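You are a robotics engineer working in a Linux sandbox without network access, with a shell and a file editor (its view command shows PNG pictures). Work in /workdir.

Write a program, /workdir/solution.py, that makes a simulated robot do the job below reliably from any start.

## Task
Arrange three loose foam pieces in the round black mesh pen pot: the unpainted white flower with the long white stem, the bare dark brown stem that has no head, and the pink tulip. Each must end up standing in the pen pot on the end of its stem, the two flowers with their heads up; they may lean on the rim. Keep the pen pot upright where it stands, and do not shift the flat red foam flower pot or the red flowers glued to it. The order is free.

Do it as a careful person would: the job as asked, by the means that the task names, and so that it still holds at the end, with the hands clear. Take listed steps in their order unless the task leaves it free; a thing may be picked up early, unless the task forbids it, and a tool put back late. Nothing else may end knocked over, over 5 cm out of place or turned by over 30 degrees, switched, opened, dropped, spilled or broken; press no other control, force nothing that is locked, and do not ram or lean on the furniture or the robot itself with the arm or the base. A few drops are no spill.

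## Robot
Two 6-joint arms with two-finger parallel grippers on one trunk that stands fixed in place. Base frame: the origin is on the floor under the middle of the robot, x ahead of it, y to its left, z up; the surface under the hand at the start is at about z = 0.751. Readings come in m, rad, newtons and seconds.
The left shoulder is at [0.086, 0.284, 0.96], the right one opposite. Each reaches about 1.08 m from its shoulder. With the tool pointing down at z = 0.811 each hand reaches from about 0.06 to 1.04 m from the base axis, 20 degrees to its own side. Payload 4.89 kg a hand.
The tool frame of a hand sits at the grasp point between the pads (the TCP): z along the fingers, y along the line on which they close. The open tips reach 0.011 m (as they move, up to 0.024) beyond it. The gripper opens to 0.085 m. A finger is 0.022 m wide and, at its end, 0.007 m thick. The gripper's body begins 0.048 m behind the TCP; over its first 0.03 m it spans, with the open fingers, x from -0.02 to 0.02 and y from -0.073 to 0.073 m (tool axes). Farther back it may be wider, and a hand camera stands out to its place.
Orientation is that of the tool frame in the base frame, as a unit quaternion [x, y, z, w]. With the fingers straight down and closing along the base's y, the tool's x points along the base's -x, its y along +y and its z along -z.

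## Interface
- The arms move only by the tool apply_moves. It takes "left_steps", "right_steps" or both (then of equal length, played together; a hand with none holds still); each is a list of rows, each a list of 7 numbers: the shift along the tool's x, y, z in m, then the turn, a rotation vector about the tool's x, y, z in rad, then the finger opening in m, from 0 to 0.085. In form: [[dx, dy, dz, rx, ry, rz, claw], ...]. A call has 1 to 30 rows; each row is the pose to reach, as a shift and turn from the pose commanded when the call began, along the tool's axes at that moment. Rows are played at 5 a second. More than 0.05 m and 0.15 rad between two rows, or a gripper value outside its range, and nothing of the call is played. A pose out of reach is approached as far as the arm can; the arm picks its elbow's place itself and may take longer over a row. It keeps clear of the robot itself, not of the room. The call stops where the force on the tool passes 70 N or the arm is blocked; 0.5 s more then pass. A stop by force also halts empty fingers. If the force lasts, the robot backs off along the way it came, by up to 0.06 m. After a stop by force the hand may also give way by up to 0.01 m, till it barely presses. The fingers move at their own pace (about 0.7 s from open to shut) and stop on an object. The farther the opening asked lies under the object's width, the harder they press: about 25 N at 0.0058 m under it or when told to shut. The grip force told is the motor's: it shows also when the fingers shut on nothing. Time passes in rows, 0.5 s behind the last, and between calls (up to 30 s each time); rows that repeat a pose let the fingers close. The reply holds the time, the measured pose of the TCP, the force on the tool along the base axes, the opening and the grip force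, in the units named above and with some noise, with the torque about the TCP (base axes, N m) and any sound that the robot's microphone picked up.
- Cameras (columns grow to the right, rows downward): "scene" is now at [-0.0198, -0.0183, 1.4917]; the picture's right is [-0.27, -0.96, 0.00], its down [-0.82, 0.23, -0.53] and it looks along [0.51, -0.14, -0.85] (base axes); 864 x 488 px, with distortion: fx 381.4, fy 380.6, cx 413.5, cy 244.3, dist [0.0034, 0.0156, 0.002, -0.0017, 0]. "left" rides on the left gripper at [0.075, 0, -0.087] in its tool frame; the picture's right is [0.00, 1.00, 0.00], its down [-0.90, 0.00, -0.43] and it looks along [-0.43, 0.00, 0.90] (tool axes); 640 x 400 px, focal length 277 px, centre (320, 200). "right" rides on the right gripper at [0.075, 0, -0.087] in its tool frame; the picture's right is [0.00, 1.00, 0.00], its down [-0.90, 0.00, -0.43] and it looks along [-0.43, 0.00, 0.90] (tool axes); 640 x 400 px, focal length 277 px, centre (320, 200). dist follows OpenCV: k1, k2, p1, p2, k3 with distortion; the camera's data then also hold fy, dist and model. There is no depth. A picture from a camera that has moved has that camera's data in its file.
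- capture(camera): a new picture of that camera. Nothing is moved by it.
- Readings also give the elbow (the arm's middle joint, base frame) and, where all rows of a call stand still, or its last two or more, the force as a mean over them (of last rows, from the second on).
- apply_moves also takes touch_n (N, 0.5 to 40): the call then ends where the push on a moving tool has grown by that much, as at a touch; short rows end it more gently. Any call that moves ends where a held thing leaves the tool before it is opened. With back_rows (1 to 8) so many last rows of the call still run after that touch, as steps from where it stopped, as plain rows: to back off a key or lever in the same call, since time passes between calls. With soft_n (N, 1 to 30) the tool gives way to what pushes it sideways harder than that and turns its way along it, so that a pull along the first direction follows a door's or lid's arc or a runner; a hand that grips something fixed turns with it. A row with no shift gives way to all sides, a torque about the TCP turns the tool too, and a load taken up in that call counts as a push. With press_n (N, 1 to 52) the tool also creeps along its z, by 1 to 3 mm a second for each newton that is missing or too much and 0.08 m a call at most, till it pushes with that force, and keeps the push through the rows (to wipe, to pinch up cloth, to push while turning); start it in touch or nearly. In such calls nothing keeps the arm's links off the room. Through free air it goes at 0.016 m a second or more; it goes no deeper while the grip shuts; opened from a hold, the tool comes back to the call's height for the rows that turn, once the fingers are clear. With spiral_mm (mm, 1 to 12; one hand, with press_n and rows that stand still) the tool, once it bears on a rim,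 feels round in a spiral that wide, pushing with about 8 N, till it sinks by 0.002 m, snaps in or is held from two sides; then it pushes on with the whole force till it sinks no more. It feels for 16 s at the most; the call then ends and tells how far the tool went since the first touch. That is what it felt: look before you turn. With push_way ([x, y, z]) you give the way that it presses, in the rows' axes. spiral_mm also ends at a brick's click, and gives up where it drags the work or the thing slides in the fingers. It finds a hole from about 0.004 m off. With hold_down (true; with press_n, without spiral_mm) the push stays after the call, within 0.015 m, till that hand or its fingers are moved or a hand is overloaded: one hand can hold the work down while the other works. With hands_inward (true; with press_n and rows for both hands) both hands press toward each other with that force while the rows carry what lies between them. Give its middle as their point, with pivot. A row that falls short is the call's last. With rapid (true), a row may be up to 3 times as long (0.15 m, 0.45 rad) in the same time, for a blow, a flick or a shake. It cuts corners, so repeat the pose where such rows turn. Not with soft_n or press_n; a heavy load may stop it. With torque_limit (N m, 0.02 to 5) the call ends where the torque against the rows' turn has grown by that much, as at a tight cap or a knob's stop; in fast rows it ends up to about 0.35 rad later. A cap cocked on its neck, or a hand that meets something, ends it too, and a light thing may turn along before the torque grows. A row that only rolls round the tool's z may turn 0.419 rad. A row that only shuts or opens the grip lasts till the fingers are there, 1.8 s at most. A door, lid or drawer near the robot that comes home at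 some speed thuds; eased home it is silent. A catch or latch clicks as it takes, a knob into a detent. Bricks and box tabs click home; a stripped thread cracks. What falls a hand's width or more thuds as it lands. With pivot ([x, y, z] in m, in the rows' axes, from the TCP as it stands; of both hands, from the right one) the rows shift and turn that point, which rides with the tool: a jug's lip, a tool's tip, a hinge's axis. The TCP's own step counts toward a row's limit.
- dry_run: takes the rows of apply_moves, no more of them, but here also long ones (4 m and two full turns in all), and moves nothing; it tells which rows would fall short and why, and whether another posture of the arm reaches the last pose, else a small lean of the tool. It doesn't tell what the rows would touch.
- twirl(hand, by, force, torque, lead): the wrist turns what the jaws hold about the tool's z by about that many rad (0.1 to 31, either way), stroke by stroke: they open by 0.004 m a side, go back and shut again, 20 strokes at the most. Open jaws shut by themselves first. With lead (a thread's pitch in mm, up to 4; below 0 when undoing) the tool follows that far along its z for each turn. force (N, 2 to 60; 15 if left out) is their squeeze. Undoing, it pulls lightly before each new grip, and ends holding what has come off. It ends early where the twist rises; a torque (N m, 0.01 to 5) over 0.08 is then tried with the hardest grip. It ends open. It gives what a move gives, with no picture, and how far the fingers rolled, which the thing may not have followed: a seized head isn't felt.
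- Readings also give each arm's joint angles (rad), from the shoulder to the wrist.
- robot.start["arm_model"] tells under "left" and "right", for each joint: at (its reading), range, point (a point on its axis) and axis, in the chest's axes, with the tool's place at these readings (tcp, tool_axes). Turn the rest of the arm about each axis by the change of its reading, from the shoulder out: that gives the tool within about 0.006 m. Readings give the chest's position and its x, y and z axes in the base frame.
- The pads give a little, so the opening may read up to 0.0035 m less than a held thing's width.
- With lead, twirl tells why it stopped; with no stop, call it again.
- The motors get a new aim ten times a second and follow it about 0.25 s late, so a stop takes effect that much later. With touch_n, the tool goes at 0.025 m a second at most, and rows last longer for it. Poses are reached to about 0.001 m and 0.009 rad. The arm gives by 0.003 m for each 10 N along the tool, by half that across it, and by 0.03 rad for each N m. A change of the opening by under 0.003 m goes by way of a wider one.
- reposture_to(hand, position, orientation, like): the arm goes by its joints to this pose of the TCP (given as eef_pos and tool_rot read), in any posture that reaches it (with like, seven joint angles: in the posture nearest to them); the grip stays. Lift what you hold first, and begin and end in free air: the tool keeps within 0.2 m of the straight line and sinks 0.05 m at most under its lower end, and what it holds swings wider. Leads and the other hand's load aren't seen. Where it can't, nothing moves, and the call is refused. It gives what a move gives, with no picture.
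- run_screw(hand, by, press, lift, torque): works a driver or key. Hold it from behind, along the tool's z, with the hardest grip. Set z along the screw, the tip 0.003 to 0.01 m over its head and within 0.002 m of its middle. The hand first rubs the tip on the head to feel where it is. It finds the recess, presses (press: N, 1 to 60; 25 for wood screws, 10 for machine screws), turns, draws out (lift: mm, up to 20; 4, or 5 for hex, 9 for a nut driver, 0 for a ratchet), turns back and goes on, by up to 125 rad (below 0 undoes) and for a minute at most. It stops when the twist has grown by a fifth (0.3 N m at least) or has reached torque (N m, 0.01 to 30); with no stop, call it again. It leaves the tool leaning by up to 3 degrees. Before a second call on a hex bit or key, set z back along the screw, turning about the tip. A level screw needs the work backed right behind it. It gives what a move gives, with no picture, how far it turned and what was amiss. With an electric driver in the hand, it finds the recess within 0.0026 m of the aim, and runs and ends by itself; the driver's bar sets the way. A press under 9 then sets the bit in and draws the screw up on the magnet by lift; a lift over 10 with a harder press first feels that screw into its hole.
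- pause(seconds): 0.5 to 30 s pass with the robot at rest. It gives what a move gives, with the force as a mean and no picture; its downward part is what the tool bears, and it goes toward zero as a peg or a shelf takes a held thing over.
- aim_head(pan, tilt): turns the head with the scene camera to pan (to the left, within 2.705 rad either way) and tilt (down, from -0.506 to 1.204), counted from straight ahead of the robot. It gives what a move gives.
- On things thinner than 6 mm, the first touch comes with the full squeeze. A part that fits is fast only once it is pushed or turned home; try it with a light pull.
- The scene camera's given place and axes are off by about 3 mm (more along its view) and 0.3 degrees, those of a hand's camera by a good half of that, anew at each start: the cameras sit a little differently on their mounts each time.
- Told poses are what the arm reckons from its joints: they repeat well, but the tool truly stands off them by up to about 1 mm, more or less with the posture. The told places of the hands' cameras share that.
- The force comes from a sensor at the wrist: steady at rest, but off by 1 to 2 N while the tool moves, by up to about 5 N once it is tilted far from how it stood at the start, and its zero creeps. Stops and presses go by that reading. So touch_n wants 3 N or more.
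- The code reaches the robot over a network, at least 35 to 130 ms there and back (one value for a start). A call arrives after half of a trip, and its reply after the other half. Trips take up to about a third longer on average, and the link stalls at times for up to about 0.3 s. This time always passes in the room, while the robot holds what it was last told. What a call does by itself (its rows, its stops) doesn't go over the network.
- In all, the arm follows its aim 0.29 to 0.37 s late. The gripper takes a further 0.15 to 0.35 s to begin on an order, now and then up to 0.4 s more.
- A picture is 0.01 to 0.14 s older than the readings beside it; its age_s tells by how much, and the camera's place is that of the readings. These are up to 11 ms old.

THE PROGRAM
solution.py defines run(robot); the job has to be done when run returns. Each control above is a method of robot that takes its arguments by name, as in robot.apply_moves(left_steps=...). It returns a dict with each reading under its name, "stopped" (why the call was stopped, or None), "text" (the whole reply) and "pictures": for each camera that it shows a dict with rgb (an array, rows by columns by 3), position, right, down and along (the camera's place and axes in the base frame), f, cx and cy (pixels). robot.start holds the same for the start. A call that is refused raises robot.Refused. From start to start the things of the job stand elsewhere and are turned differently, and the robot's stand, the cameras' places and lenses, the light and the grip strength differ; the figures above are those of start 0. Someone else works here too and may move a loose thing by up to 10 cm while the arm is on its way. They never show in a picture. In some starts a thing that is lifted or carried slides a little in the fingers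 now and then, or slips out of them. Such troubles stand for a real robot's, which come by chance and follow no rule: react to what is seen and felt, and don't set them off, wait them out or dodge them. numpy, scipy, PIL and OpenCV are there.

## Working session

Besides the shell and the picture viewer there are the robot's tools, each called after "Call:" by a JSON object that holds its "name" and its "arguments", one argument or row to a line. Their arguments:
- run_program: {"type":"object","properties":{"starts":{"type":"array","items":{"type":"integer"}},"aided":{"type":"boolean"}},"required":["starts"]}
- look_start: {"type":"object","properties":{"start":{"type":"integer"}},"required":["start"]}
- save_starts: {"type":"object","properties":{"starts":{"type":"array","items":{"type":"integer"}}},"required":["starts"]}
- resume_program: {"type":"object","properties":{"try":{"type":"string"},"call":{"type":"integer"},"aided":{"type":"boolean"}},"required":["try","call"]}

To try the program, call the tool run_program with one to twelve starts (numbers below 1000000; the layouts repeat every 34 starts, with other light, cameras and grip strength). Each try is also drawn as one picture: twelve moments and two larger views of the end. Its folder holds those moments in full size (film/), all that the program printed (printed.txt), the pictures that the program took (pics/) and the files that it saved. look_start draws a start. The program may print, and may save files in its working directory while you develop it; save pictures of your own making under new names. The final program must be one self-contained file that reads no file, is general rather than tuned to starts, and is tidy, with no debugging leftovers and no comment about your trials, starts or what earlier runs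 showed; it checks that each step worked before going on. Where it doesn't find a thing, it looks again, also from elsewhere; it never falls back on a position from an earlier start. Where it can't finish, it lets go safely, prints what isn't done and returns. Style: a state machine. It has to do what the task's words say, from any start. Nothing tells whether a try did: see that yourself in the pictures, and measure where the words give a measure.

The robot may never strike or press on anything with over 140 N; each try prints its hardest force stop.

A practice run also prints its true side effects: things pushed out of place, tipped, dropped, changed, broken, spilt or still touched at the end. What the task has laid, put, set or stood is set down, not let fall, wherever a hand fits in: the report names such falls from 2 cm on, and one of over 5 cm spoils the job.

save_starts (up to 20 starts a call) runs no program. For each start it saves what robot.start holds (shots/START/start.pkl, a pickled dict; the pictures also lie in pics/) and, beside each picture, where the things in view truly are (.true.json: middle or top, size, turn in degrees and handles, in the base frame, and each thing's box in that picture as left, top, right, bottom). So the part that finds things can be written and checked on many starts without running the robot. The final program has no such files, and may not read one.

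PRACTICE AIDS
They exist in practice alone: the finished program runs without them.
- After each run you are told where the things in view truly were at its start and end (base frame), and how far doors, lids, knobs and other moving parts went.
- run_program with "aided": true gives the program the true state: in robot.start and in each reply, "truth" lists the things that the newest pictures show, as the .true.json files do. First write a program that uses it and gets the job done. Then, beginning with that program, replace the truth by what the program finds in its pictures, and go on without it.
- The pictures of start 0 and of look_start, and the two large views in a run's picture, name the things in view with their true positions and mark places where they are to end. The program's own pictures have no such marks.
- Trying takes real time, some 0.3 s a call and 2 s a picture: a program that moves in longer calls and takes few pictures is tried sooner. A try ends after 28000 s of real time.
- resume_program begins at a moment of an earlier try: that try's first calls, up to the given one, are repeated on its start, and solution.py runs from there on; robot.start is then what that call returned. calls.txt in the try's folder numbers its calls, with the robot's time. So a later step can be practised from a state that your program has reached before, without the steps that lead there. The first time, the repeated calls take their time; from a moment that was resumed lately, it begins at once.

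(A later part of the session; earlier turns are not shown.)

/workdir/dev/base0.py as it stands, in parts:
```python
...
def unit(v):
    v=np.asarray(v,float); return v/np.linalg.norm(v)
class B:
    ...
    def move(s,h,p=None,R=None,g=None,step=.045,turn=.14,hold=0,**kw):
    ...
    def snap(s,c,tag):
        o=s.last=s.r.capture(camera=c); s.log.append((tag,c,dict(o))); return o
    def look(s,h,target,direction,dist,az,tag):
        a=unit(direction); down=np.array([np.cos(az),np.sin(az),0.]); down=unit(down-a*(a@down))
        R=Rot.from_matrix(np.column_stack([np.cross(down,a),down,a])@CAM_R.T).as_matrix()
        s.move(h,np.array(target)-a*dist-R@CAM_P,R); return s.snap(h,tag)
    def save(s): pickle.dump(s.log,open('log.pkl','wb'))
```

```bash
cd /workdir; ls runs runs/003_start1 runs/003_start1/pics; cut -c1-420 runs/003_start1/printed.txt | head -70; head -20 runs/003_start1/calls.txt | cut -c1-200
```

```text
runs:
003_start1

runs/003_start1:
calls.txt
film
film.png
pics
printed.txt
solution.py

runs/003_start1/pics:
000_left.json
000_left.png
000_right.json
000_right.png
000_scene.json
000_scene.png
002_right.json
002_right.png
004_right.json
004_right.png
008_right.json
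008_right.png
010_right.json
010_right.png
012_right.json
012_right.png
015_right.json
015_right.png
017_right.json
017_right.png
021_right.json
021_right.png
023_right.json
023_right.png
025_right.json
025_right.png
028_right.json
028_right.png
030_right.json
030_right.png
034_left.json
034_left.png
036_left.json
036_left.png
039_left.json
039_left.png
042_scene.json
042_scene.png
['Refused', 'start']
[{'name': 'unpainted foam flower', 'centre': [0.398, -0.238, 0.755], 'size': [0.074, 0.333, 0.01], 'yaw': -136.0, 'tilt': 0, 'foot_top_z': [0.75, 0.76]}, {'name': 'pen pot', 'top': [0.414, 0.008, 0.754], 'size': [0.055, 0.055], 'yaw': 103.0}, {'name': 'foam stem', 'centre': [0.37, 0.2, 0.755], 'size': [0.224, 0.035, 0.01], 'yaw': -16.0, 'tilt': 0, 'foot_top_z': [0.75, 0.76]}, {'name': 'foam tulip', 'centre': [0.698, 
right t 1.7 to [ 0.4584 -0.238   0.9242] err [ 0.  -0.2  0.3] [-0.0015 -0.0025 -0.0024] F [1.1, -0.8, 1.6] open 0.0851 0.0 q [0.093, 0.197, 0.0, 1.883, 1.641, 1.529, 0.08] None [] 2.0
taken
dict_keys(['stopped', 'text', 'taken', 'truth', 'pictures'])
[{'name': 'unpainted foam flower', 'centre': [0.398, -0.238, 0.755], 'size': [0.074, 0.333, 0.01], 'yaw': -136.0, 'tilt': 0, 'foot_top_z': [0.75, 0.76]}, {'name': 'pen pot', 'top': [0.414, 0.008, 0.754], 'size': [0.055, 0.055], 'yaw': 103.0}, {'name': 'foam stem', 'centre': [0.37, 0.2, 0.755], 'size': [0.224, 0.035, 0.01], 'yaw': -16.0, 'tilt': 0, 'foot_top_z': [0.75, 0.76]}, {'name': 'foam tulip', 'centre': [0.698, 
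right t 3.7 to [ 0.4498 -0.1869  0.8342] err [ 0.3  0.4 -0. ] [-0.0002 -0.0025 -0.0013] F [0.6, -0.6, 0.4] open 0.0851 0.1 q [0.339, 0.377, 0.0, 1.927, 1.899, 1.751, -0.396] None [] 1.9
right t 4.7 to [ 0.4498 -0.1869  0.8342] err [0.2 0.3 0.3] [-0.0002 -0.0025 -0.0013] F [0.7, -0.9, 0.6] open 0.0851 0.1 q [0.339, 0.377, 0.0, 1.929, 1.901, 1.751, -0.396] None [] 1.2
clock: 4.7
left_eef_pos: [0.5076, 0.2378, 1.0521]
left_tool_rot: [-0.001, 1.0, 0.0, 0.0]
left_contact_force: [0.1, -0.2, 0.1]
left_mean force: [0.23, -0.07, 0.07]
left_wrist_torque: [0.03, 0.01, -0.01]
left_opening: 0.0851
left_finger_force: 0.1
left_joint angles: [0.106, -0.04, 0.0, 1.843, 1.803, 1.571, 0.106]
left_elbow: [0.0429, 0.415, 1.385]
right_eef_pos: [0.45, -0.1866, 0.8345]
right_tool_rot: [-0.367, 0.904, -0.082, -0.203]
right_contact_force: [0.7, -0.9, 0.6]
right_mean force: [0.83, -1.01, 0.4]
right_wrist_torque: [0.12, 0.11, -0.08]
right_opening: 0.0851
right_finger_force: 0.1
right_joint angles: [0.339, 0.377, 0.0, 1.929, 1.901, 1.751, -0.396]
right_elbow: [0.2049, -0.3619, 1.3551]
right joints allow a turn about the tool's z of: [3.316, -2.618]
chest position: [-0.0002, -0.0, 0.96]
chest axes: [[1.0, 0.0, 0.0], [0.0, 1.0, 0.0], [0.0, 0.0, 1.0]]
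head pan, tilt: [0.14, 0.916]
right t 6.2 to [ 0.409  -0.2277  0.865 ] err [-0.2 -0.3 -0.1] [-0.0022  0.0017 -0.0035] F [0.1, -0.2, 0.0] open 0.0851 0.0 q [0.129, -0.028, 0.0, 2.407, 2.428, 1.522, -0.644] None [] 2.0
right t 8.5 to [0.4444 0.008  1.0392] err [-0.5  0.1 -0.4] [ 0.0063 -0.0006 -0.0006] F [0.9, -0.7, 0.6] open 0.0851 0.2 q [0.513, 0.375, 0.0, 1.347, 1.328, 1.363, 0.471] None [] 1.7
right t 9.9 to [0.4444 0.008  0.9092] err [ 0.3  0.3 -0.1] [ 0.0024  0.0057 -0.0015] F [0.3, -1.0, 1.4] open 0.0851 0.0 q [0.511, 0.471, 0.0, 1.555, 1.627, 1.358, 0.468] None [] 1.3
right t 13.3 to [ 0.414  -0.069   0.9199] err [-0.2 -0.1  0.4] [ 0.0028 -0.0023 -0.0043] F [-0.4, 0.5, 0.6] open 0.0851 0.1 q [0.344, 0.051, 0.0, 2.208, 2.381, 1.248, -1.21] None [] 2.7
right t 14.7 to [ 0.4141 -0.1564  0.8985] err [-0.1 -0.2 -0.4] [-0.0014 -0.005  -0.0041] F [-0.4, 0.9, 1.5] open 0.0851 0.0 q [-0.101, -0.023, 0.0, 2.464, 2.347, 0.826, -1.712] None [] 1.4
right t 16.3 to [ 0.4141 -0.1564  1.0485] err [-0.6 -0.5 -0.1] [-0.0009  0.0008 -0.0027] F [-0.5, 1.3, 2.2] open 0.0851 0.0 q [-0.099, -0.304, 0.0, 2.213, 1.815, 0.831, -1.709] None [] 1.1
right t 18.8 to [0.698  0.0644 0.8892] err [-0.   0.1  0.3] [-0.0037  0.0007  0.0042] F [1.5, -1.4, -0.8] open 0.0851 0.1 q [0.59, 1.061, 0.0, 0.597, 1.395, 1.934, -0.929] None [] 1.8
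right t 20.7 to [ 0.698  -0.0105  0.9043] err [-0.  -0.4 -0.7] [ 0.0011 -0.0018  0.0047] F [-0.2, -0.3, 0.3] open 0.0851 0.0 q [0.323, 0.661, 0.0, 1.34, 2.077, 1.353, -1.236] None [] 1.5
right t 23.3 to [0.698  0.1    0.8841] err [ -1.2 -26.4   4.1] [ 0.0067 -0.257   0.0054] F [0.8, -1.9, -0.6] open 0.0851 0.0 q [0.641, 1.351, 0.0, 0.042, 0.972, 2.082, -0.817] None [] 1.9
right t 26.5 to [0.6484 0.004  0.8892] err [ -1.3 -24.7 -21.3] [-0.2341  0.0034 -0.1104] F [0.2, -0.5, 1.2] open 0.0851 0.0 q [0.286, 0.792, 0.0, 1.152, 1.562, 1.22, 0.161] None [] 2.3
right t 28.5 to [0.5564 0.004  0.8846] err [ -0.9 -24.  -20.3] [-0.2487 -0.0051  0.0795] F [-0.1, 0.6, 0.1] open 0.0851 0.0 q [0.436, 0.435, 0.0, 2.019, 2.876, 1.492, 0.49] None [] 2.1
right t 31.3 to [ 0.45 -0.35  1.1 ] err [  -0.8  -66.9 -119.2] [-0.2479 -0.0074  0.0855] F [-0.1, 1.7, 0.5] open 0.0851 0.0 q [-0.623, -0.424, 0.0, 2.419, 2.142, 1.162, -0.55] None [] 2.5
left t 32.8 to [0.4004 0.2    0.9942] err [ 0.1 -0.5  0.1] [-0.0039 -0.0045 -0.0009] F [-1.8, 0.2, -2.9] open 0.0851 0.0 q [0.19, 0.04, 0.0, 1.868, 1.473, 1.496, 0.173] None [] 1.7
left t 36.4 to [0.3616 0.1508 0.8142] err [ 0.5 -0.  -0. ] [0.0021 0.0021 0.0006] F [0.9, 0.1, -0.4] open 0.0851 0.0 q [0.637, 0.272, 0.0, 2.253, 2.358, 1.984, -1.176] None [] 3.6
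left t 38.2 to [0.3777 0.2069 0.845 ] err [ 0.4 -0.2  0.2] [-0.0009  0.001   0.0002] F [-0.5, -0.8, 0.0] open 0.0851 0.0 q [0.108, -0.016, 0.0, 2.454, 2.409, 1.389, -1.744] None [] 1.6
left t 40.7 to [0.45 0.45 1.1 ] err [-0.2  0.4  0.2] [-0.0023  0.0027 -0.0013] F [-0.4, 0.1, 0.3] open 0.0851 0.1 q [-0.515, -0.251, 0.0, 1.874, 1.494, 1.44, -2.372] None [] 2.2
clock: 41.8
left_eef_pos: [0.4497, 0.4502, 1.1002]
left_tool_rot: [0.795, 0.599, -0.073, 0.056]
left_contact_force: [-0.2, -0.3, 0.2]
left_wrist_torque: [0.03, -0.03, 0.0]
left_opening: 0.0851
left_finger_force: 0.0
left_joint angles: [-0.513, -0.25, 0.0, 1.874, 1.494, 1.442, -2.37]
left_elbow: [-0.028, 0.362, 1.3722]
right_eef_pos: [0.4492, -0.4171, 0.9815]
right_tool_rot: [0.022, 0.977, 0.127, 0.17]
right_contact_force: [0.0, 0.7, -0.2]
right_wrist_torque: [-0.08, -0.09, -0.04]
right_opening: 0.0851
right_finger_force: 0.1
right_joint angles: [-0.621, -0.422, 0.0, 2.416, 2.14, 1.168, -0.548]
right_elbow: [-0.078, -0.3132, 1.3479]
chest position: [-0.0002, -0.0, 0.96]
chest axes: [[1.0, 0.0, 0.0], [0.0, 1.0, 0.0], [0.0, 0.0, 1.0]]
head pan, tilt: [0.0, 1.0]
Traceback (most recent call last):
1 1.7 s apply_moves
2 1.8 s capture
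3 3.7 s apply_moves
4 3.8 s capture
5 4.7 s apply_moves
6 6.2 s apply_moves
7 6.3 s capture
8 8.5 s apply_moves
9 8.5 s capture
10 9.9 s apply_moves
11 9.9 s capture
12 13.3 s apply_moves
13 13.3 s capture
14 14.7 s apply_moves
15 14.8 s capture
16 16.3 s apply_moves
17 18.8 s apply_moves
18 18.9 s capture
19 20.7 s apply_moves
20 20.9 s capture
```

```bash
cd /workdir; cat > dev/mont.py <<'EOF'
import sys,cv2,numpy as np,os
def mont(files,out,cols=3,w=640,h=400,gamma=1.0):
    ims=[]
    for f in files:
        im=cv2.imread(f) if isinstance(f,str) else f
        im=cv2.resize(im,(w,h),interpolation=cv2.INTER_AREA if im.shape[1]>w else cv2.INTER_CUBIC)
        if gamma!=1: im=(255*(im/255.)**gamma).astype(np.uint8)
        if isinstance(f,str): cv2.putText(im,os.path.basename(f),(5,15),0,.5,(0,255,255),1)
        ims.append(im)
    while len(ims)%cols: ims.append(np.zeros_like(ims[0]))
    cv2.imwrite(out,np.vstack([np.hstack(ims[i:i+cols]) for i in range(0,len(ims),cols)]))
if __name__=='__main__': mont(sys.argv[2:],'/workdir/dev/z.png',int(sys.argv[1]),gamma=float(os.environ.get('G',1)))
EOF
python3 dev/mont.py 3 $(ls runs/003_start1/pics/*.png | grep -v 000_ | grep -v scene)
```

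```text
(no output)
```

View /workdir/dev/z.png

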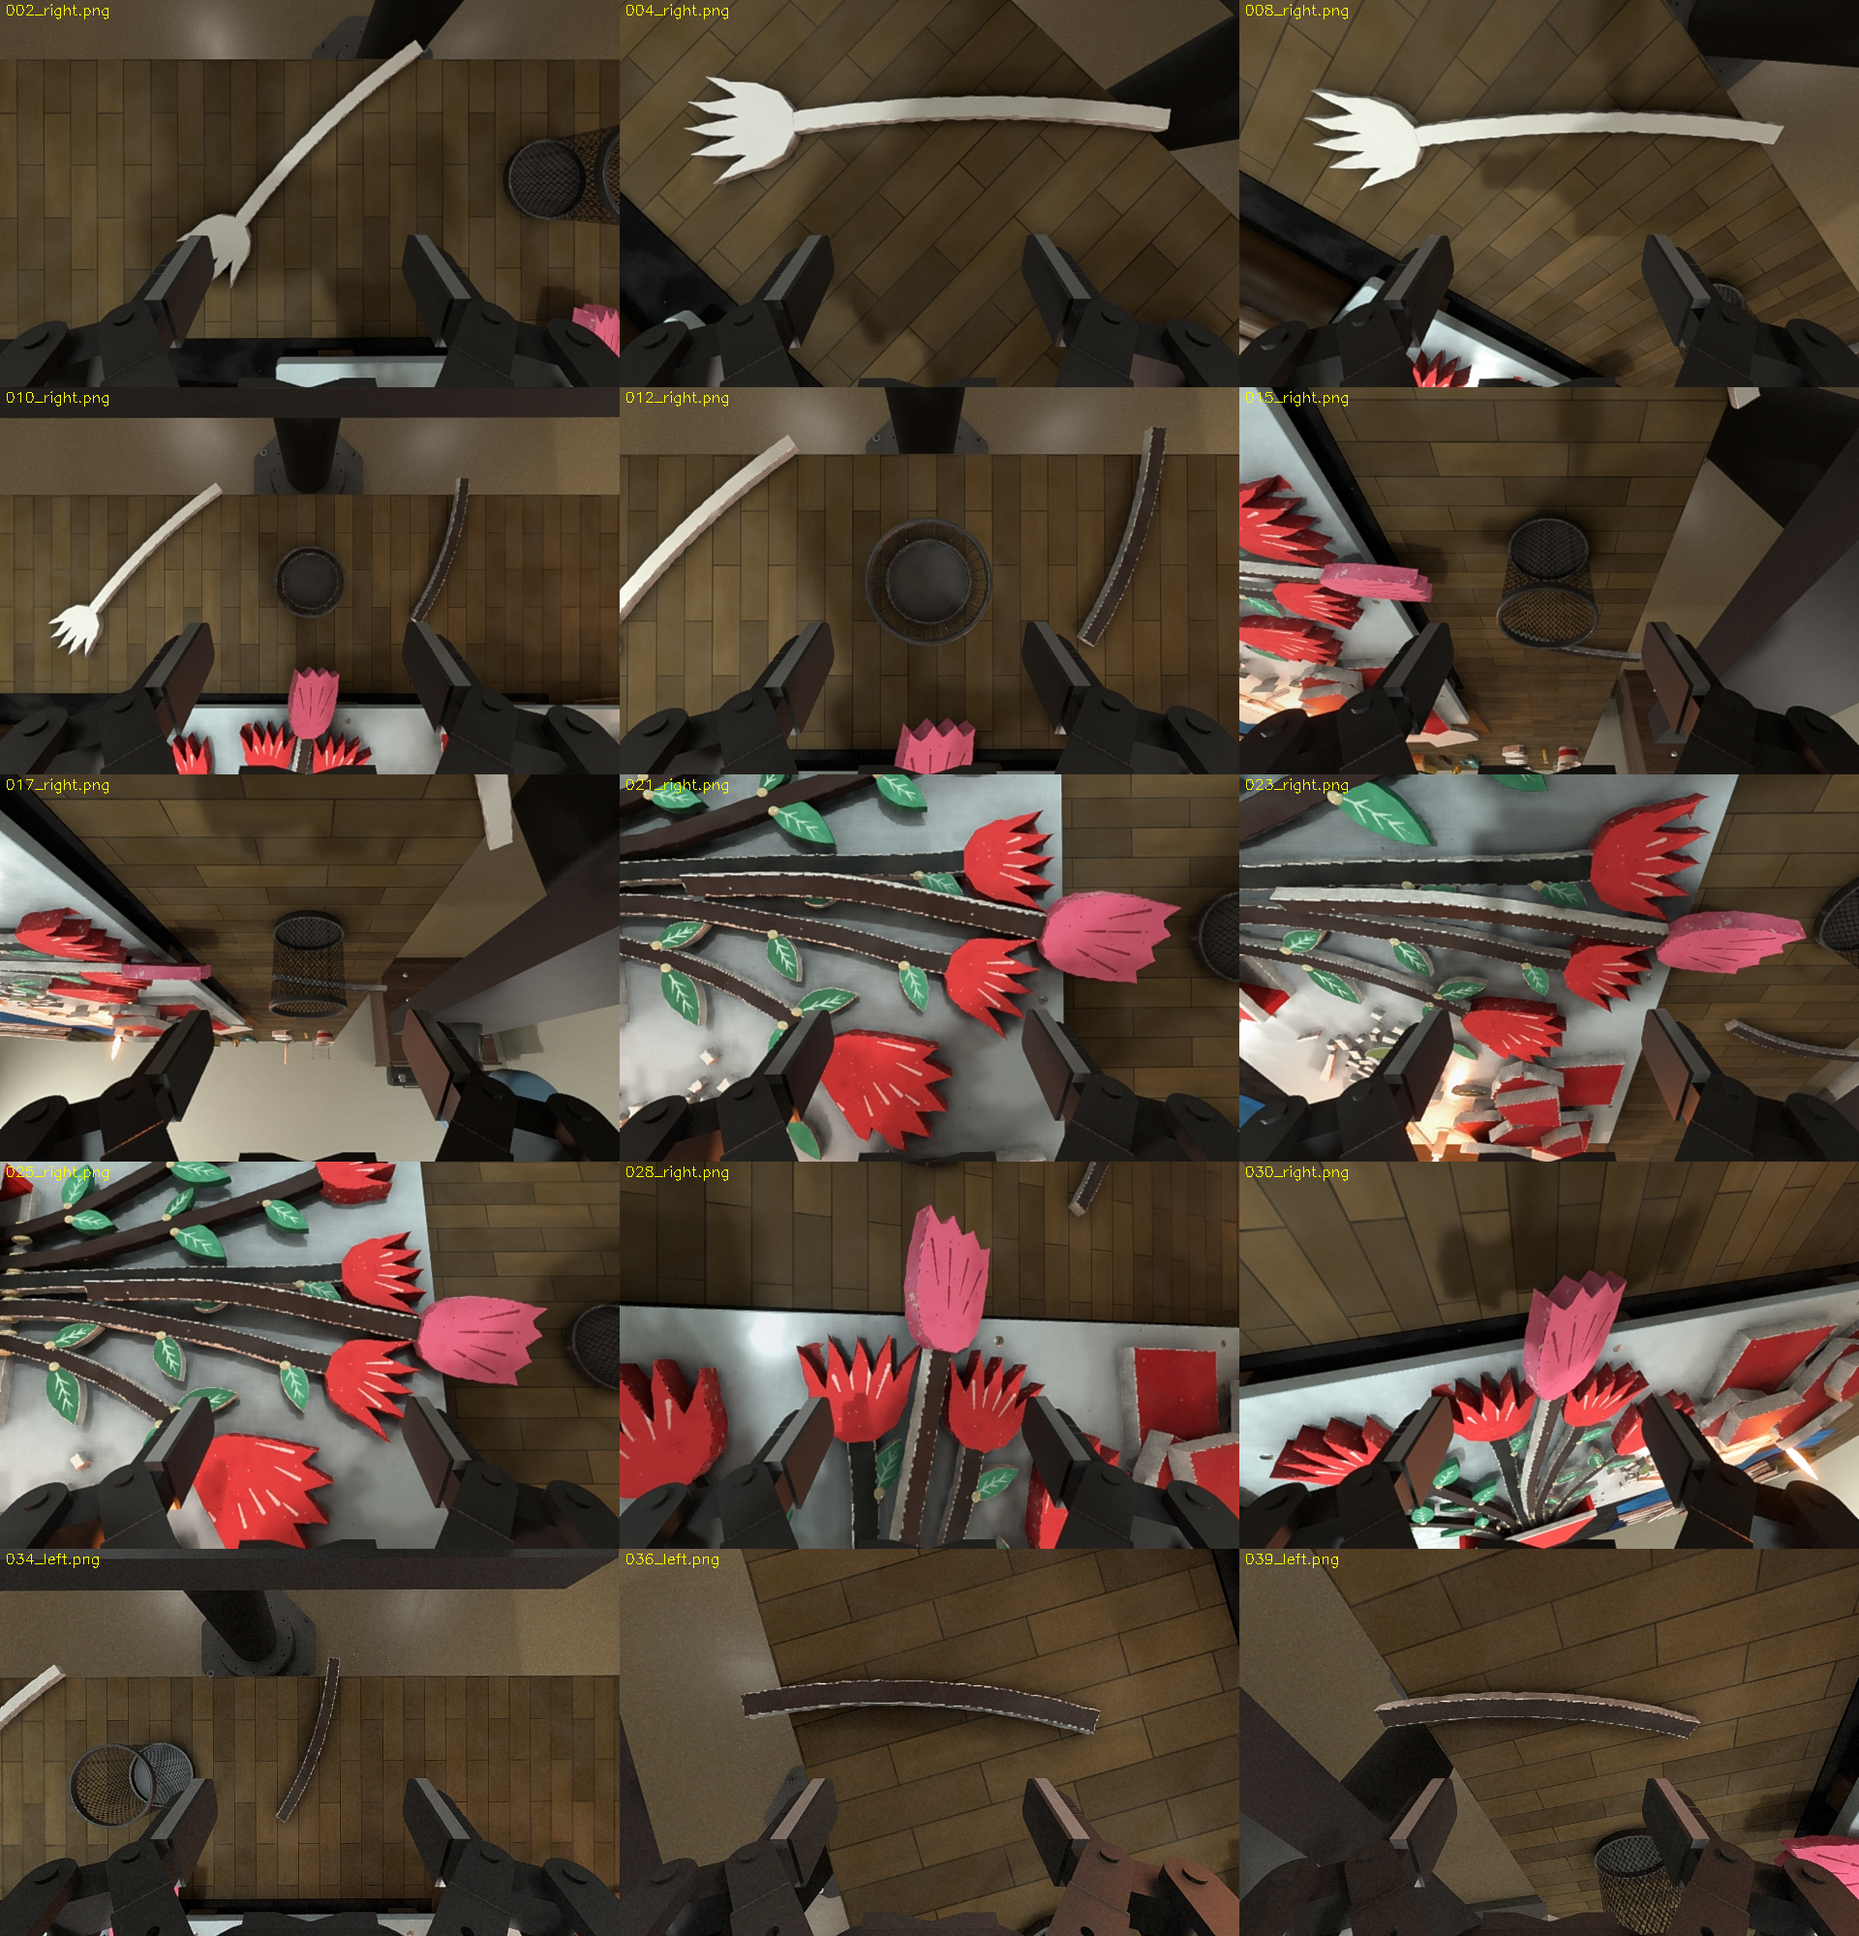

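```bash
cd /workdir; cat > dev/util.py <<'EOF'
import json,cv2,numpy as np
from scipy.spatial.transform import Rotation as Rot
def load(f):
    p={k:(np.array(v) if isinstance(v,list) else v) for k,v in json.load(open(f.replace('.png','.json'))).items()}
    p['rgb']=cv2.imread(f)[:,:,::-1].copy(); return p
def proj(p,X):
    d=np.asarray(X)-p['position']; z=d@p['along']; x=d@p['right']/z; y=d@p['down']/z
    if 'dist' in p:
        k1,k2,p1,p2,k3=p['dist']; r=x*x+y*y; s=1+k1*r+k2*r*r+k3*r**3
        x,y=x*s+2*p1*x*y+p2*(r+2*x*x),y*s+p1*(r+2*y*y)+2*p2*x*y
    return np.stack([p['f']*x+p['cx'],p.get('fy',p['f'])*y+p['cy']],-1)
def rect(p,c,R,xr,yr,z,res=.0003,off=-.5):
    xs=np.arange(xr[0],xr[1],res); ys=np.arange(yr[1],yr[0],-res)
    X,Y=np.meshgrid(xs,ys); P=np.stack([X,Y,X*0+z],-1)@R.T+c
    uv=(proj(p,P)+off).astype(np.float32)
    return cv2.remap(p['rgb'],uv[...,0],uv[...,1],cv2.INTER_CUBIC)
def grid(im,xr,yr,res=.0003):
    im=im.copy()
    for x in np.arange(np.ceil(xr[0]*100),xr[1]*100):
        for y in np.arange(np.ceil(yr[0]*100),yr[1]*100):
            cv2.circle(im,(round((x/100-xr[0])/res),round((yr[1]-y/100)/res)),2 if x%5==0 and y%5==0 else 1,(0,255,255),-1)
    return im
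EOF
cat > dev/t1.py <<'EOF'
from util import *
from scipy.optimize import minimize
D='/workdir/runs/003_start1/pics/'
xr=(-.19,.19);yr=(-.05,.05)
out=[]
out.append(rect(load(D+'004_right.png'),[0.398,-0.238,0.755],Rot.from_euler('z',-136+90,degrees=True).as_matrix(),xr,yr,.005))
out.append(rect(load(D+'036_left.png'),[0.37,0.2,0.755],Rot.from_euler('z',-16,degrees=True).as_matrix(),xr,yr,.005))
ps=[load(D+f'0{n}_right.png') for n in (21,23,25,28,30)]
c=np.array([0.698,0.004,0.799])
def RR(v): return Rot.from_euler('ZYX',[179,v[0],v[1]],degrees=True).as_matrix()
def cost(v):
    ims=[rect(p,c,RR(v),xr,yr,v[2]/1000,res=.001).astype(float) for p in ps[:3]]
    X,Y=np.meshgrid(np.arange(xr[0],xr[1],.001),np.arange(yr[1],yr[0],-.001))
    a=ims[0]; m=((a[...,0]>a[...,1]*1.25)&(a[...,0]<120)&(abs(Y-(.03-(X+.17)**2*.4))<.012)&(X>-.17)&(X<.08))|((a[...,0]>180)&(a[...,2]>a[...,1]+10)&(X>.08))
    m=cv2.dilate(cv2.morphologyEx(m.astype(np.uint8),cv2.MORPH_CLOSE,np.ones((5,5))),np.ones((2,2)))>0
    return sum(np.abs(ims[0]-b)[m].mean() for b in ims[1:])
r=minimize(cost,[0,26,7],method='Nelder-Mead',options=dict(initial_simplex=[[0,26,7],[-2,26,7],[0,24,7],[0,26,5]]));print(r.x,r.fun,RR(r.x))
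for p in ps[:3]: out.append(rect(p,c,RR(r.x),xr,yr,r.x[2]/1000))
cv2.imwrite('/workdir/dev/z.png',np.vstack([grid(o,xr,yr) for o in out])[:,:,::-1])
EOF
cd dev; python3 t1.py
```

```text
[-2.84113236 31.26737089  1.2900695 ] 32.10999079742328 [[-0.99861869  0.01080533  0.05141936]
 [ 0.01743095 -0.85507336  0.51821396]
 [ 0.0495668   0.51839444  0.8537039 ]]
```

View /workdir/dev/z.png

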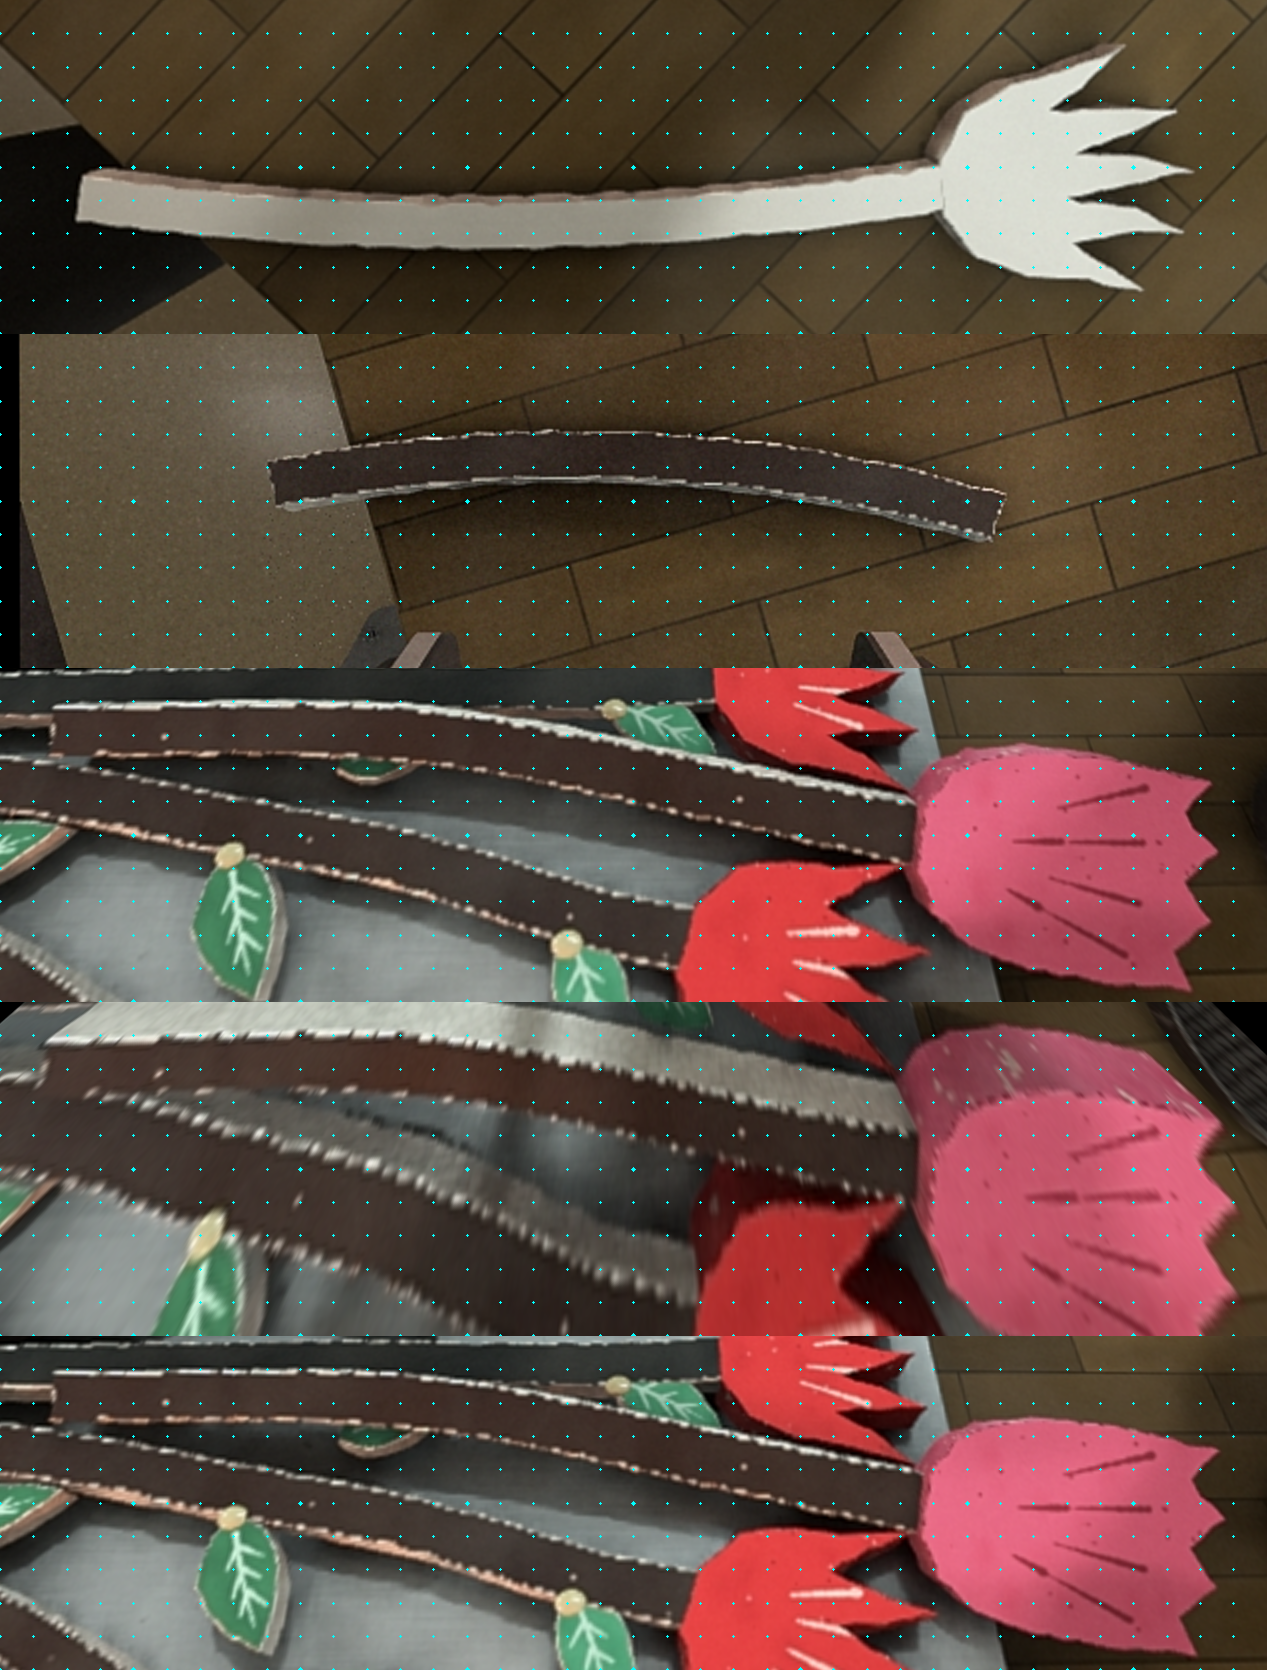

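```bash
cd /workdir/dev; cat > t2.py <<'EOF'
from util import *
D='/workdir/runs/003_start1/pics/'
xr=(-.19,.19);yr=(-.05,.05)
ps=[load(D+f'0{n}_right.png') for n in (21,23,25,28,30)]
c=np.array([0.698,0.004,0.799])
R=Rot.from_euler('ZYX',[179,-2.84113236,31.26737089],degrees=True).as_matrix()
F=[[(164,736),(160,1073),(165,1402)],[(739,799),(742,1132),(744,1466)],[(1146,789),(1155,1130),(1148,1456)],[(1144,843),(1158,1197),(1151,1509)],[(1211,781),(1222,1119),(1218,1448)],[(1217,851),(1235,1208),(1225,1519)],[(1211,922),(1236,1302),(1216,1587)],[(54,706),(46,1043),(56,1373)],[(1140,904),(1162,1273),(1135,1573)],[(901,866),(906,1200),(901,1533)],[(230,856),(208,1232),(233,1519)]]
X=[]
for f in F:
    A=np.zeros((3,3));b=np.zeros(3);rs=[]
    for k,(u,v) in enumerate(f):
        P=c+R@[xr[0]+u*.0003,yr[1]-(v-334*(k+2))*.0003,.00129]; d=P-ps[k]['position']; d/=np.linalg.norm(d)
        M=np.eye(3)-np.outer(d,d);A+=M;b+=M@P;rs.append((M,P))
    x=np.linalg.solve(A,b);X.append(x);print(x.round(4),[round(1000*np.linalg.norm(M@(x-P)),1) for M,P in rs])
X=np.array(X)[:9];n=np.linalg.svd(X-X.mean(0))[2][2];n*=np.sign(n[2]);print(n,np.degrees(np.arccos(n[2])),(X-c)@n)
# body x axis has yaw 89
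ex=np.array([np.cos(np.radians(89)),np.sin(np.radians(89)),0]);ex[2]=-(ex@n)/n[2];ex/=np.linalg.norm(ex)
R=np.column_stack([np.cross(n,ex),-ex,n]);print(R.round(4).tolist())
z=((X-c)@n).mean()
cv2.imwrite('/workdir/dev/z.png',np.vstack([grid(rect(p,c,R,xr,yr,z),xr,yr) for p in ps[:4]])[:,:,::-1])
EOF
python3 t2.py
```

```text
[ 0.8384 -0.0231  0.8095] [np.float64(0.3), np.float64(0.3), np.float64(0.3)]
[ 0.6657 -0.0041  0.8073] [np.float64(0.8), np.float64(0.1), np.float64(0.7)]
[ 0.545  -0.0042  0.8162] [np.float64(0.6), np.float64(0.6), np.float64(0.0)]
[0.5468 0.01   0.8101] [np.float64(0.9), np.float64(0.1), np.float64(1.0)]
[ 0.5243 -0.006   0.8179] [np.float64(1.2), np.float64(0.7), np.float64(0.5)]
[0.5252 0.0127 0.8099] [np.float64(1.1), np.float64(0.1), np.float64(1.0)]
[0.5306 0.0306 0.8029] [np.float64(0.6), np.float64(0.6), np.float64(1.1)]
[ 0.8716 -0.0314  0.8123] [np.float64(0.4), np.float64(0.8), np.float64(0.6)]
[0.55   0.0258 0.8021] [np.float64(0.4), np.float64(1.2), np.float64(1.3)]
[0.6173 0.0139 0.7994] [np.float64(0.5), np.float64(0.9), np.float64(0.4)]
[0.8143 0.0089 0.7989] [np.float64(0.2), np.float64(0.6), np.float64(0.5)]
[0.04588722 0.39510275 0.91749015] 23.438125837420795 [0.00534236 0.00291861 0.00553843 0.00561294 0.00537343 0.00555851
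 0.00640926 0.00620579 0.00467958]
[[-0.9988, -0.016, 0.0459], [0.0329, -0.918, 0.3951], [0.0358, 0.3961, 0.9175]]
```

View /workdir/dev/z.png

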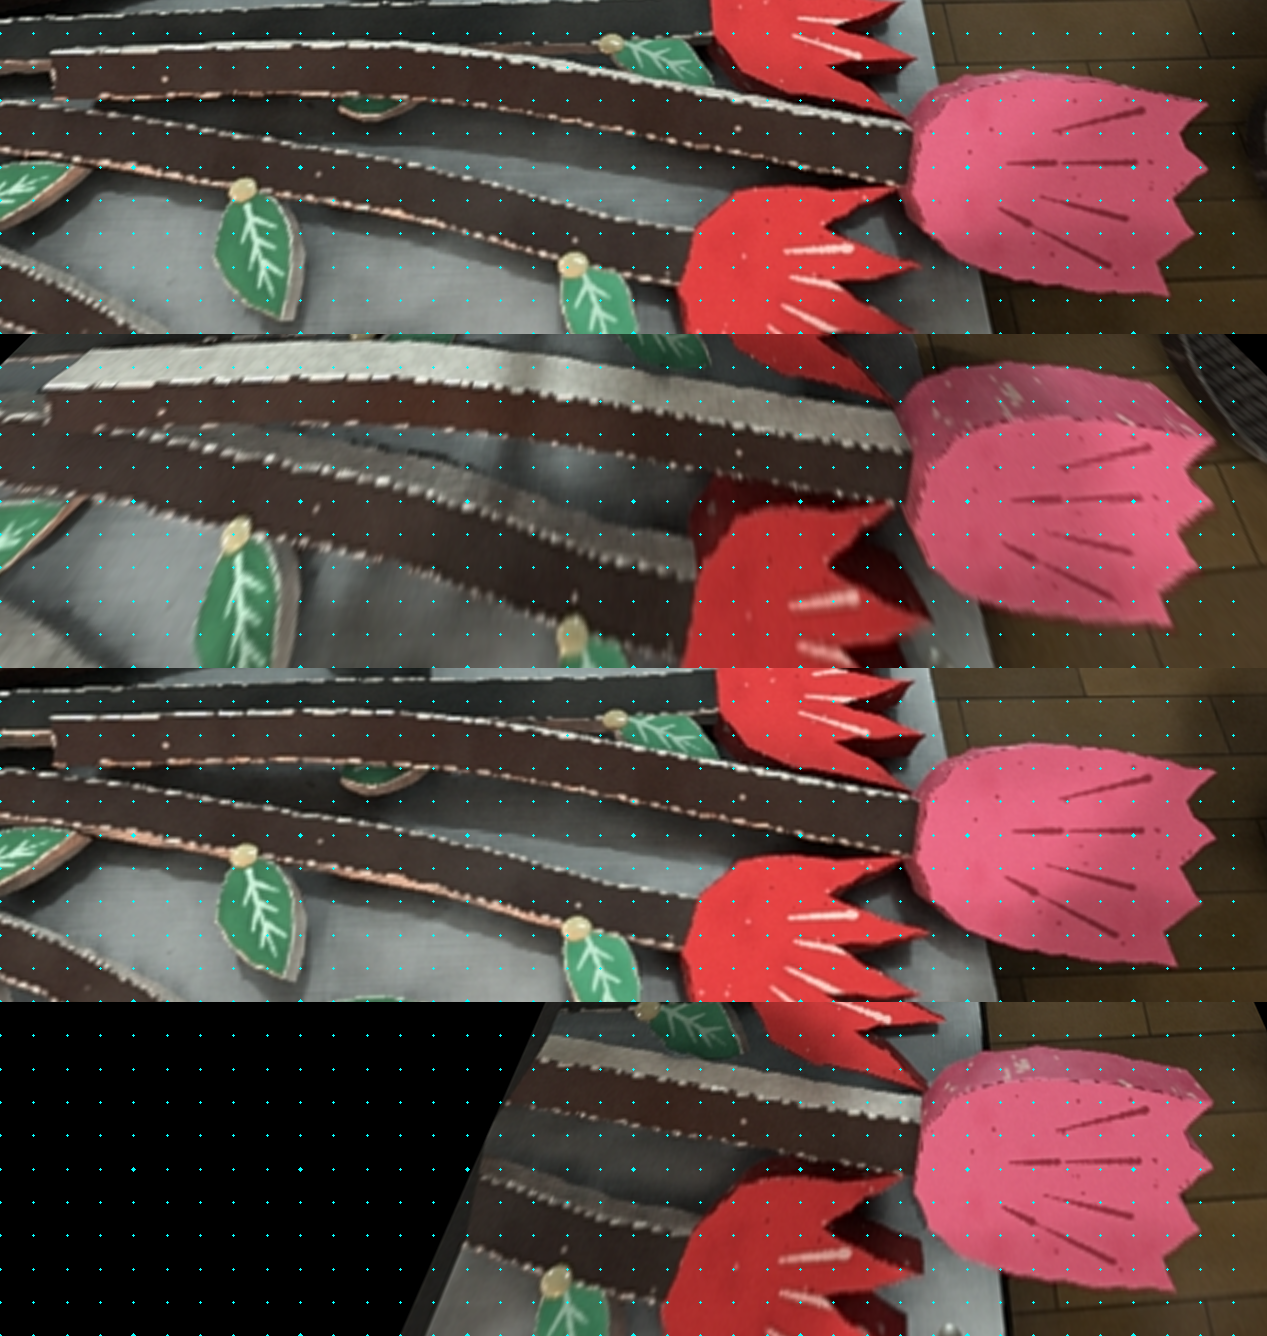

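```bash
cd /workdir; cat > dev/shapes0.py <<'EOF'
def _px(pts,off=0,k=1): return np.array([[(-.19+u*.0003)*k,(.05-(v-off)*.0003)*k] for u,v in pts])
SP={'white':(_px([(80,197),(200,212),(300,220),(400,225),(500,227),(600,224),(700,216),(800,205),(940,188)]),.0135,.010,1),
'stem':(_px([(272,484),(350,471),(450,459),(550,454),(650,456),(750,465),(850,480),(930,498),(1000,516)],334,1.012),.014,.010,-1),
'tulip':(_px([(52,74),(200,71),(350,70),(450,77),(550,92),(650,110),(750,130),(850,148),(908,157)]),.015,.012,-1)}
HEAD={'white':_px([(940,165),(955,125),(980,100),(1030,77),(1080,62),(1126,44),(1051,110),(1177,111),(1073,154),(1130,157),(1194,171),(1069,198),(1120,207),(1185,232),(1072,243),(1143,291),(1085,277),(1030,276),(980,258),(945,215)]),
'tulip':_px([(920,125),(945,98),(990,83),(1040,79),(1100,85),(1150,95),(1208,103),(1181,133),(1208,168),(1173,198),(1193,232),(1157,261),(1168,296),(1100,290),(1040,280),(980,262),(940,235),(915,200)])}
EOF
cat dev/base0.py dev/shapes0.py > solution.py; cat >> solution.py <<'EOF'
def T(R,p):
    M=np.eye(4);M[:3,:3]=R;M[:3,3]=p;return M
inv=np.linalg.inv
def spine(n,x):
    s=SP[n][0]; return np.array([x,np.interp(x,s[:,0],s[:,1]),0])
def grasp(n,x,beta,low):
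    t=unit(spine(n,x+.012)-spine(n,x-.012)); N=np.array([0,0,1.])
    z=-N*np.cos(beta)-t*np.sin(beta); X=-t*np.cos(beta)+N*np.sin(beta)
    return T(np.column_stack([X,np.cross(z,X),z]),spine(n,x)+N*low-z*.0238+X*.011)
def lane_pose(n,P,az,off,a,lean,h=0):
    s,w,th,c=SP[n]; l=np.array([np.cos(az),np.sin(az),0]);Z=np.array([0,0,1.]); m=np.cross(Z,l)
    X=Z*np.cos(lean)+l*np.sin(lean); Y=c*(l*np.cos(lean)-Z*np.sin(lean))
    R=np.column_stack([X,Y,np.cross(X,Y)])
    return T(R,np.array([P[0],P[1],.754+.006+h])+l*a+m*off-R@spine(n,s[0,0]))
def rest(n,P,az,off):
    s,w,th,c=SP[n]; half=np.sqrt(.036**2-(abs(off)+th/2)**2); a=-half+w/2+.001
    pts=np.array([spine(n,x) for x in np.linspace(s[0,0],s[-1,0],50)])
    for lean in np.arange(0,1,.005):
        M=lane_pose(n,[0,0],0,0,a,lean); q=pts@M[:3,:3].T+M[:3,3]
        if np.interp(.848,q[:,2],q[:,0])+w/2/np.cos(lean)>half-.001: break
    print(n,'a',a,'lean',np.degrees(lean)); return a,lean
def run(robot):
    b=B(robot)
    def go(h,M,**k): return b.move(h,M[:3,3],M[:3,:3],**k)
    def up(M,d): return T(M[:3,:3],M[:3,3]+[0,0,d])
    def back(M,d): return T(M[:3,:3],M[:3,3]-M[:3,2]*d)
    def tr(c,tag):
        o=b.snap(c,tag)
        for t in o['truth']:
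            if t['name'] in('unpainted foam flower','foam stem','foam tulip','pen pot') and 'centre' in t: print('   TRUE',tag,t['name'],t['centre'],t['yaw'],t['tilt'],t['foot_top_z'])
    P=[0.414,0.008,0.8]
    poses={'white':T(Rot.from_euler('z',-46,degrees=True).as_matrix(),[0.398,-0.238,0.755]),'stem':T(Rot.from_euler('z',-16,degrees=True).as_matrix(),[0.37,0.2,0.755]),
     'tulip':T(Rot.from_matrix([[-0.9988, -0.016, 0.0459], [0.0329, -0.918, 0.3951], [0.0358, 0.3961, 0.9175]]).as_matrix(),[.698,.004,.799])}
    def job(n,h,o,x,az,off,low,beta=.6):
        G=grasp(n,x,beta,low); M=poses[n]@G
        go(h,up(M,.15),g=.032); go(h,poses[n]@T(np.eye(3),[0,0,.03])@G); tr(h,'pre'); go(h,M,touch_n=4,step=.004)
        b.move(h,g=0.,hold=2); tr(h,'grip')
        go(h,up(M,.04),step=.01); go(h,up(M,.22)); tr(h,'lift')
        a,lean=rest(n,P,az,off)
        go(h,lane_pose(n,P,az,off,0,.1,.13)@G); tr(o,'hover'); tr('scene','hover')
        go(h,lane_pose(n,P,az,off,0,.1,0.005)@G,touch_n=4); tr(o,'down')
        F=lane_pose(n,P,az,off,a,lean)@G
        go(h,lane_pose(n,P,az,off,a/2,lean/2+.05,.003)@G,step=.01,turn=.06);go(h,F,step=.01,turn=.06); tr(o,'lean')
        print('expected',(F@inv(G))[:3,3])
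        b.move(h,g=.02,hold=2);b.move(h,g=.04,hold=2); tr(o,'open')
        go(h,back(F,.05),step=.01); go(h,up(back(F,.12),.05));tr(o,'clear')
    b.look('left',[.414,.008,.88],[.3,-1,-.9],.3,-1.3,'obs')
    job('tulip','right','left',-.02,0,.015,-.004)
    job('white','right','left',.03,np.pi,.015,-.004)
    b.move('left',b.p['left']+[0,.1,.1])
    b.look('right',[.414,.008,.88],[0,1,-.9],.3,1.57,'obs')
    b.move('right',b.p['right']+[0,0,.15])
    b.look('right',P,[0,0,-1],.4,1.57,'top')
    robot.pause(seconds=5)
    tr('right','end')
    b.move('right',b.p['right']+[0,-.3,0])
    b.save()
EOF
```

```text
(no output)
```

Call:
{"name": "run_program", "arguments": {
  "starts": [1],
  "aided": true
}}

```text
start 1: the program ran to its end; ended at 85 s after 57 calls; force stops 0; side effects: pink flower broken; white flower broken; picture: runs/004_start1/film.png
truly, at the start (base frame, m): unpainted foam flower middle [0.398, -0.238, 0.755], turned -136.0 degrees; pen pot top [0.414, 0.008, 0.754], turned 103.0 degrees; foam stem middle [0.37, 0.2, 0.755], turned -16.0 degrees; foam tulip middle [0.698, 0.004, 0.799], turned 89.0 degrees; foam offcut middle [0.679, 0.351, 0.819], turned 96.0 degrees; foam offcut middle [0.722, 0.228, 0.823], turned 94.0 degrees; foam offcut middle [0.678, 0.233, 0.789], turned 2.0 degrees; foam offcut middle [0.704, 0.328, 0.81], turned 144.0 degrees; foam offcut middle [0.731, 0.222, 0.806], turned 67.0 degrees; pen pot middle [0.414, 0.008, 0.799], turned 103.0 degrees; foam offcut middle [0.778, 0.357, 0.828], turned 121.0 degrees; foam offcut middle [0.692, 0.417, 0.786], turned 65.0 degrees; foam flower middle [0.811, -0.124, 0.791], turned 90.0 degrees; foam offcut middle [0.78, 0.338, 0.806], turned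 101.0 degrees; foam flower middle [0.809, -0.046, 0.791], turned 90.0 degrees; foam bar middle [0.731, 0.428, 0.795], turned 29.0 degrees
truly, at the end (base frame, m): unpainted foam flower middle [0.346, -0.007, 0.887], turned 6.0 degrees; pen pot top [0.42, 0.005, 0.754], turned 106.0 degrees; foam stem middle [0.37, 0.2, 0.755], turned -16.0 degrees; foam tulip middle [0.505, 0.014, 0.89], turned 2.0 degrees; pen pot middle [0.42, 0.005, 0.799], turned 106.0 degrees; foam flower middle [0.811, -0.124, 0.791], turned 90.0 degrees; foam flower middle [0.809, -0.046, 0.791], turned 90.0 degrees; wooden box lid middle [0.7, -0.426, 0.819], turned to -0.0 degrees (shut 0.0, open 100.0); foam flower middle [0.854, -0.163, 0.791], turned 90.0 degrees; wooden box middle [0.7, -0.426, 0.781], turned 85.0 degrees; foam flower middle [0.806, 0.033, 0.791], turned 90.0 degrees; foam offcut middle [0.679, 0.351, 0.819], turned 96.0 degrees; foam offcut middle [0.678, 0.233, 0.789], turned 2.0 degrees
truly, parts that move: wooden box lid turns from 0 (shut) to 100 (open) degrees: -0 at the start, -0 to -0 on the way, -0 at the end
ht t 65.7 to [ 0.3359 -0.0289  0.9335] err [ 0.2 -0.4 -0.3] [ 0.002  -0.0023  0.0019] F [-0.9, 1.1, 1.5] open 0.0199 0.0 q [0.264, 0.375, 0.0, 2.723, 3.985, 0.782, -1.271] None [] 2.1
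right t 67.6 to [ 0.3359 -0.0289  0.9335] err [ 0.2 -0.3 -0.3] [ 0.002  -0.0023  0.0019] F [-0.5, 0.9, 1.8] open 0.04 0.0 q [0.264, 0.375, 0.0, 2.723, 3.985, 0.782, -1.271] None [] 2.4
   TRUE open unpainted foam flower [0.346, -0.007, 0.887] 6.0 88 [0.728, 1.047]
   TRUE open foam stem [0.37, 0.2, 0.755] -16.0 0 [0.75, 0.76]
   TRUE open foam tulip [0.505, 0.014, 0.89] 2.0 87 [0.721, 1.059]
   TRUE open pen pot [0.42, 0.005, 0.799] 106.0 0 [0.75, 0.848]
right t 69.2 to [ 0.3187 -0.0701  0.9559] err [  9.3  20.8 -11.8] [ 0.002  -0.0023  0.0019] F [-0.3, 1.5, 1.1] open 0.04 0.1 q [0.183, 0.274, 0.0, 2.791, 3.896, 0.721, -1.346] None [] 1.3
right t 70.1 to [ 0.2947 -0.1279  1.0373] err [ 33.3  78.7 -93.2] [ 0.002  -0.0023  0.0019] F [-0.8, 1.8, 1.5] open 0.04 0.0 q [0.183, 0.274, 0.0, 2.791, 3.896, 0.723, -1.346] None [] 0.9
   TRUE clear unpainted foam flower [0.346, -0.007, 0.887] 6.0 88 [0.728, 1.047]
   TRUE clear foam stem [0.37, 0.2, 0.755] -16.0 0 [0.75, 0.76]
   TRUE clear foam tulip [0.505, 0.014, 0.89] 2.0 87 [0.721, 1.059]
   TRUE clear pen pot [0.42, 0.005, 0.799] 106.0 0 [0.75, 0.848]
left t 71.7 to [0.3776 0.226  1.1265] err [-1.1 -0.6  0.3] [-0.0025  0.0018 -0.002 ] F [-0.6, -1.1, 1.9] open 0.0851 0.2 q [-0.113, -0.543, 0.0, 2.075, 1.628, 1.166, -1.396] None [] 1.7
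right t 73.9 to [ 0.414  -0.1123  1.0291] err [ 33.3  78.4 -92.9] [-0.0034 -0.0002  0.0011] F [-0.4, 0.3, 1.1] open 0.04 0.1 q [0.368, 0.131, 0.0, 2.086, 2.361, 1.204, -1.173] None [] 1.9
right t 75.5 to [ 0.414  -0.1123  1.1791] err [ 32.6  78.  -92.9] [0.0011 0.0014 0.0017] F [0.3, 0.6, 0.4] open 0.04 0.0 q [0.368, -0.033, 0.0, 1.834, 1.948, 1.206, -1.171] None [] 1.4
right t 77.5 to [0.414  0.0384 1.0892] err [ 32.6  74.7 -90.3] [ 0.0055 -0.025   0.0019] F [0.7, -0.4, -0.7] open 0.04 0.0 q [0.84, 0.613, 0.0, 1.103, 1.398, 1.848, -0.684] None [] 1.9
   TRUE end unpainted foam flower [0.346, -0.007, 0.887] 6.0 88 [0.728, 1.047]
   TRUE end foam stem [0.37, 0.2, 0.755] -16.0 0 [0.75, 0.76]
   TRUE end foam tulip [0.505, 0.014, 0.89] 2.0 87 [0.721, 1.059]
   TRUE end pen pot [0.42, 0.005, 0.799] 106.0 0 [0.75, 0.848]
right t 85.3 to [ 0.414  -0.2616  1.0892] err [ 32.   74.3 -97.5] [ 0.0014 -0.0292  0.001 ] F [0.5, -0.6, -1.3] open 0.04 0.1 q [0.442, 0.072, 0.0, 1.899, 1.785, 1.946, -1.093] None [] 1.9
```

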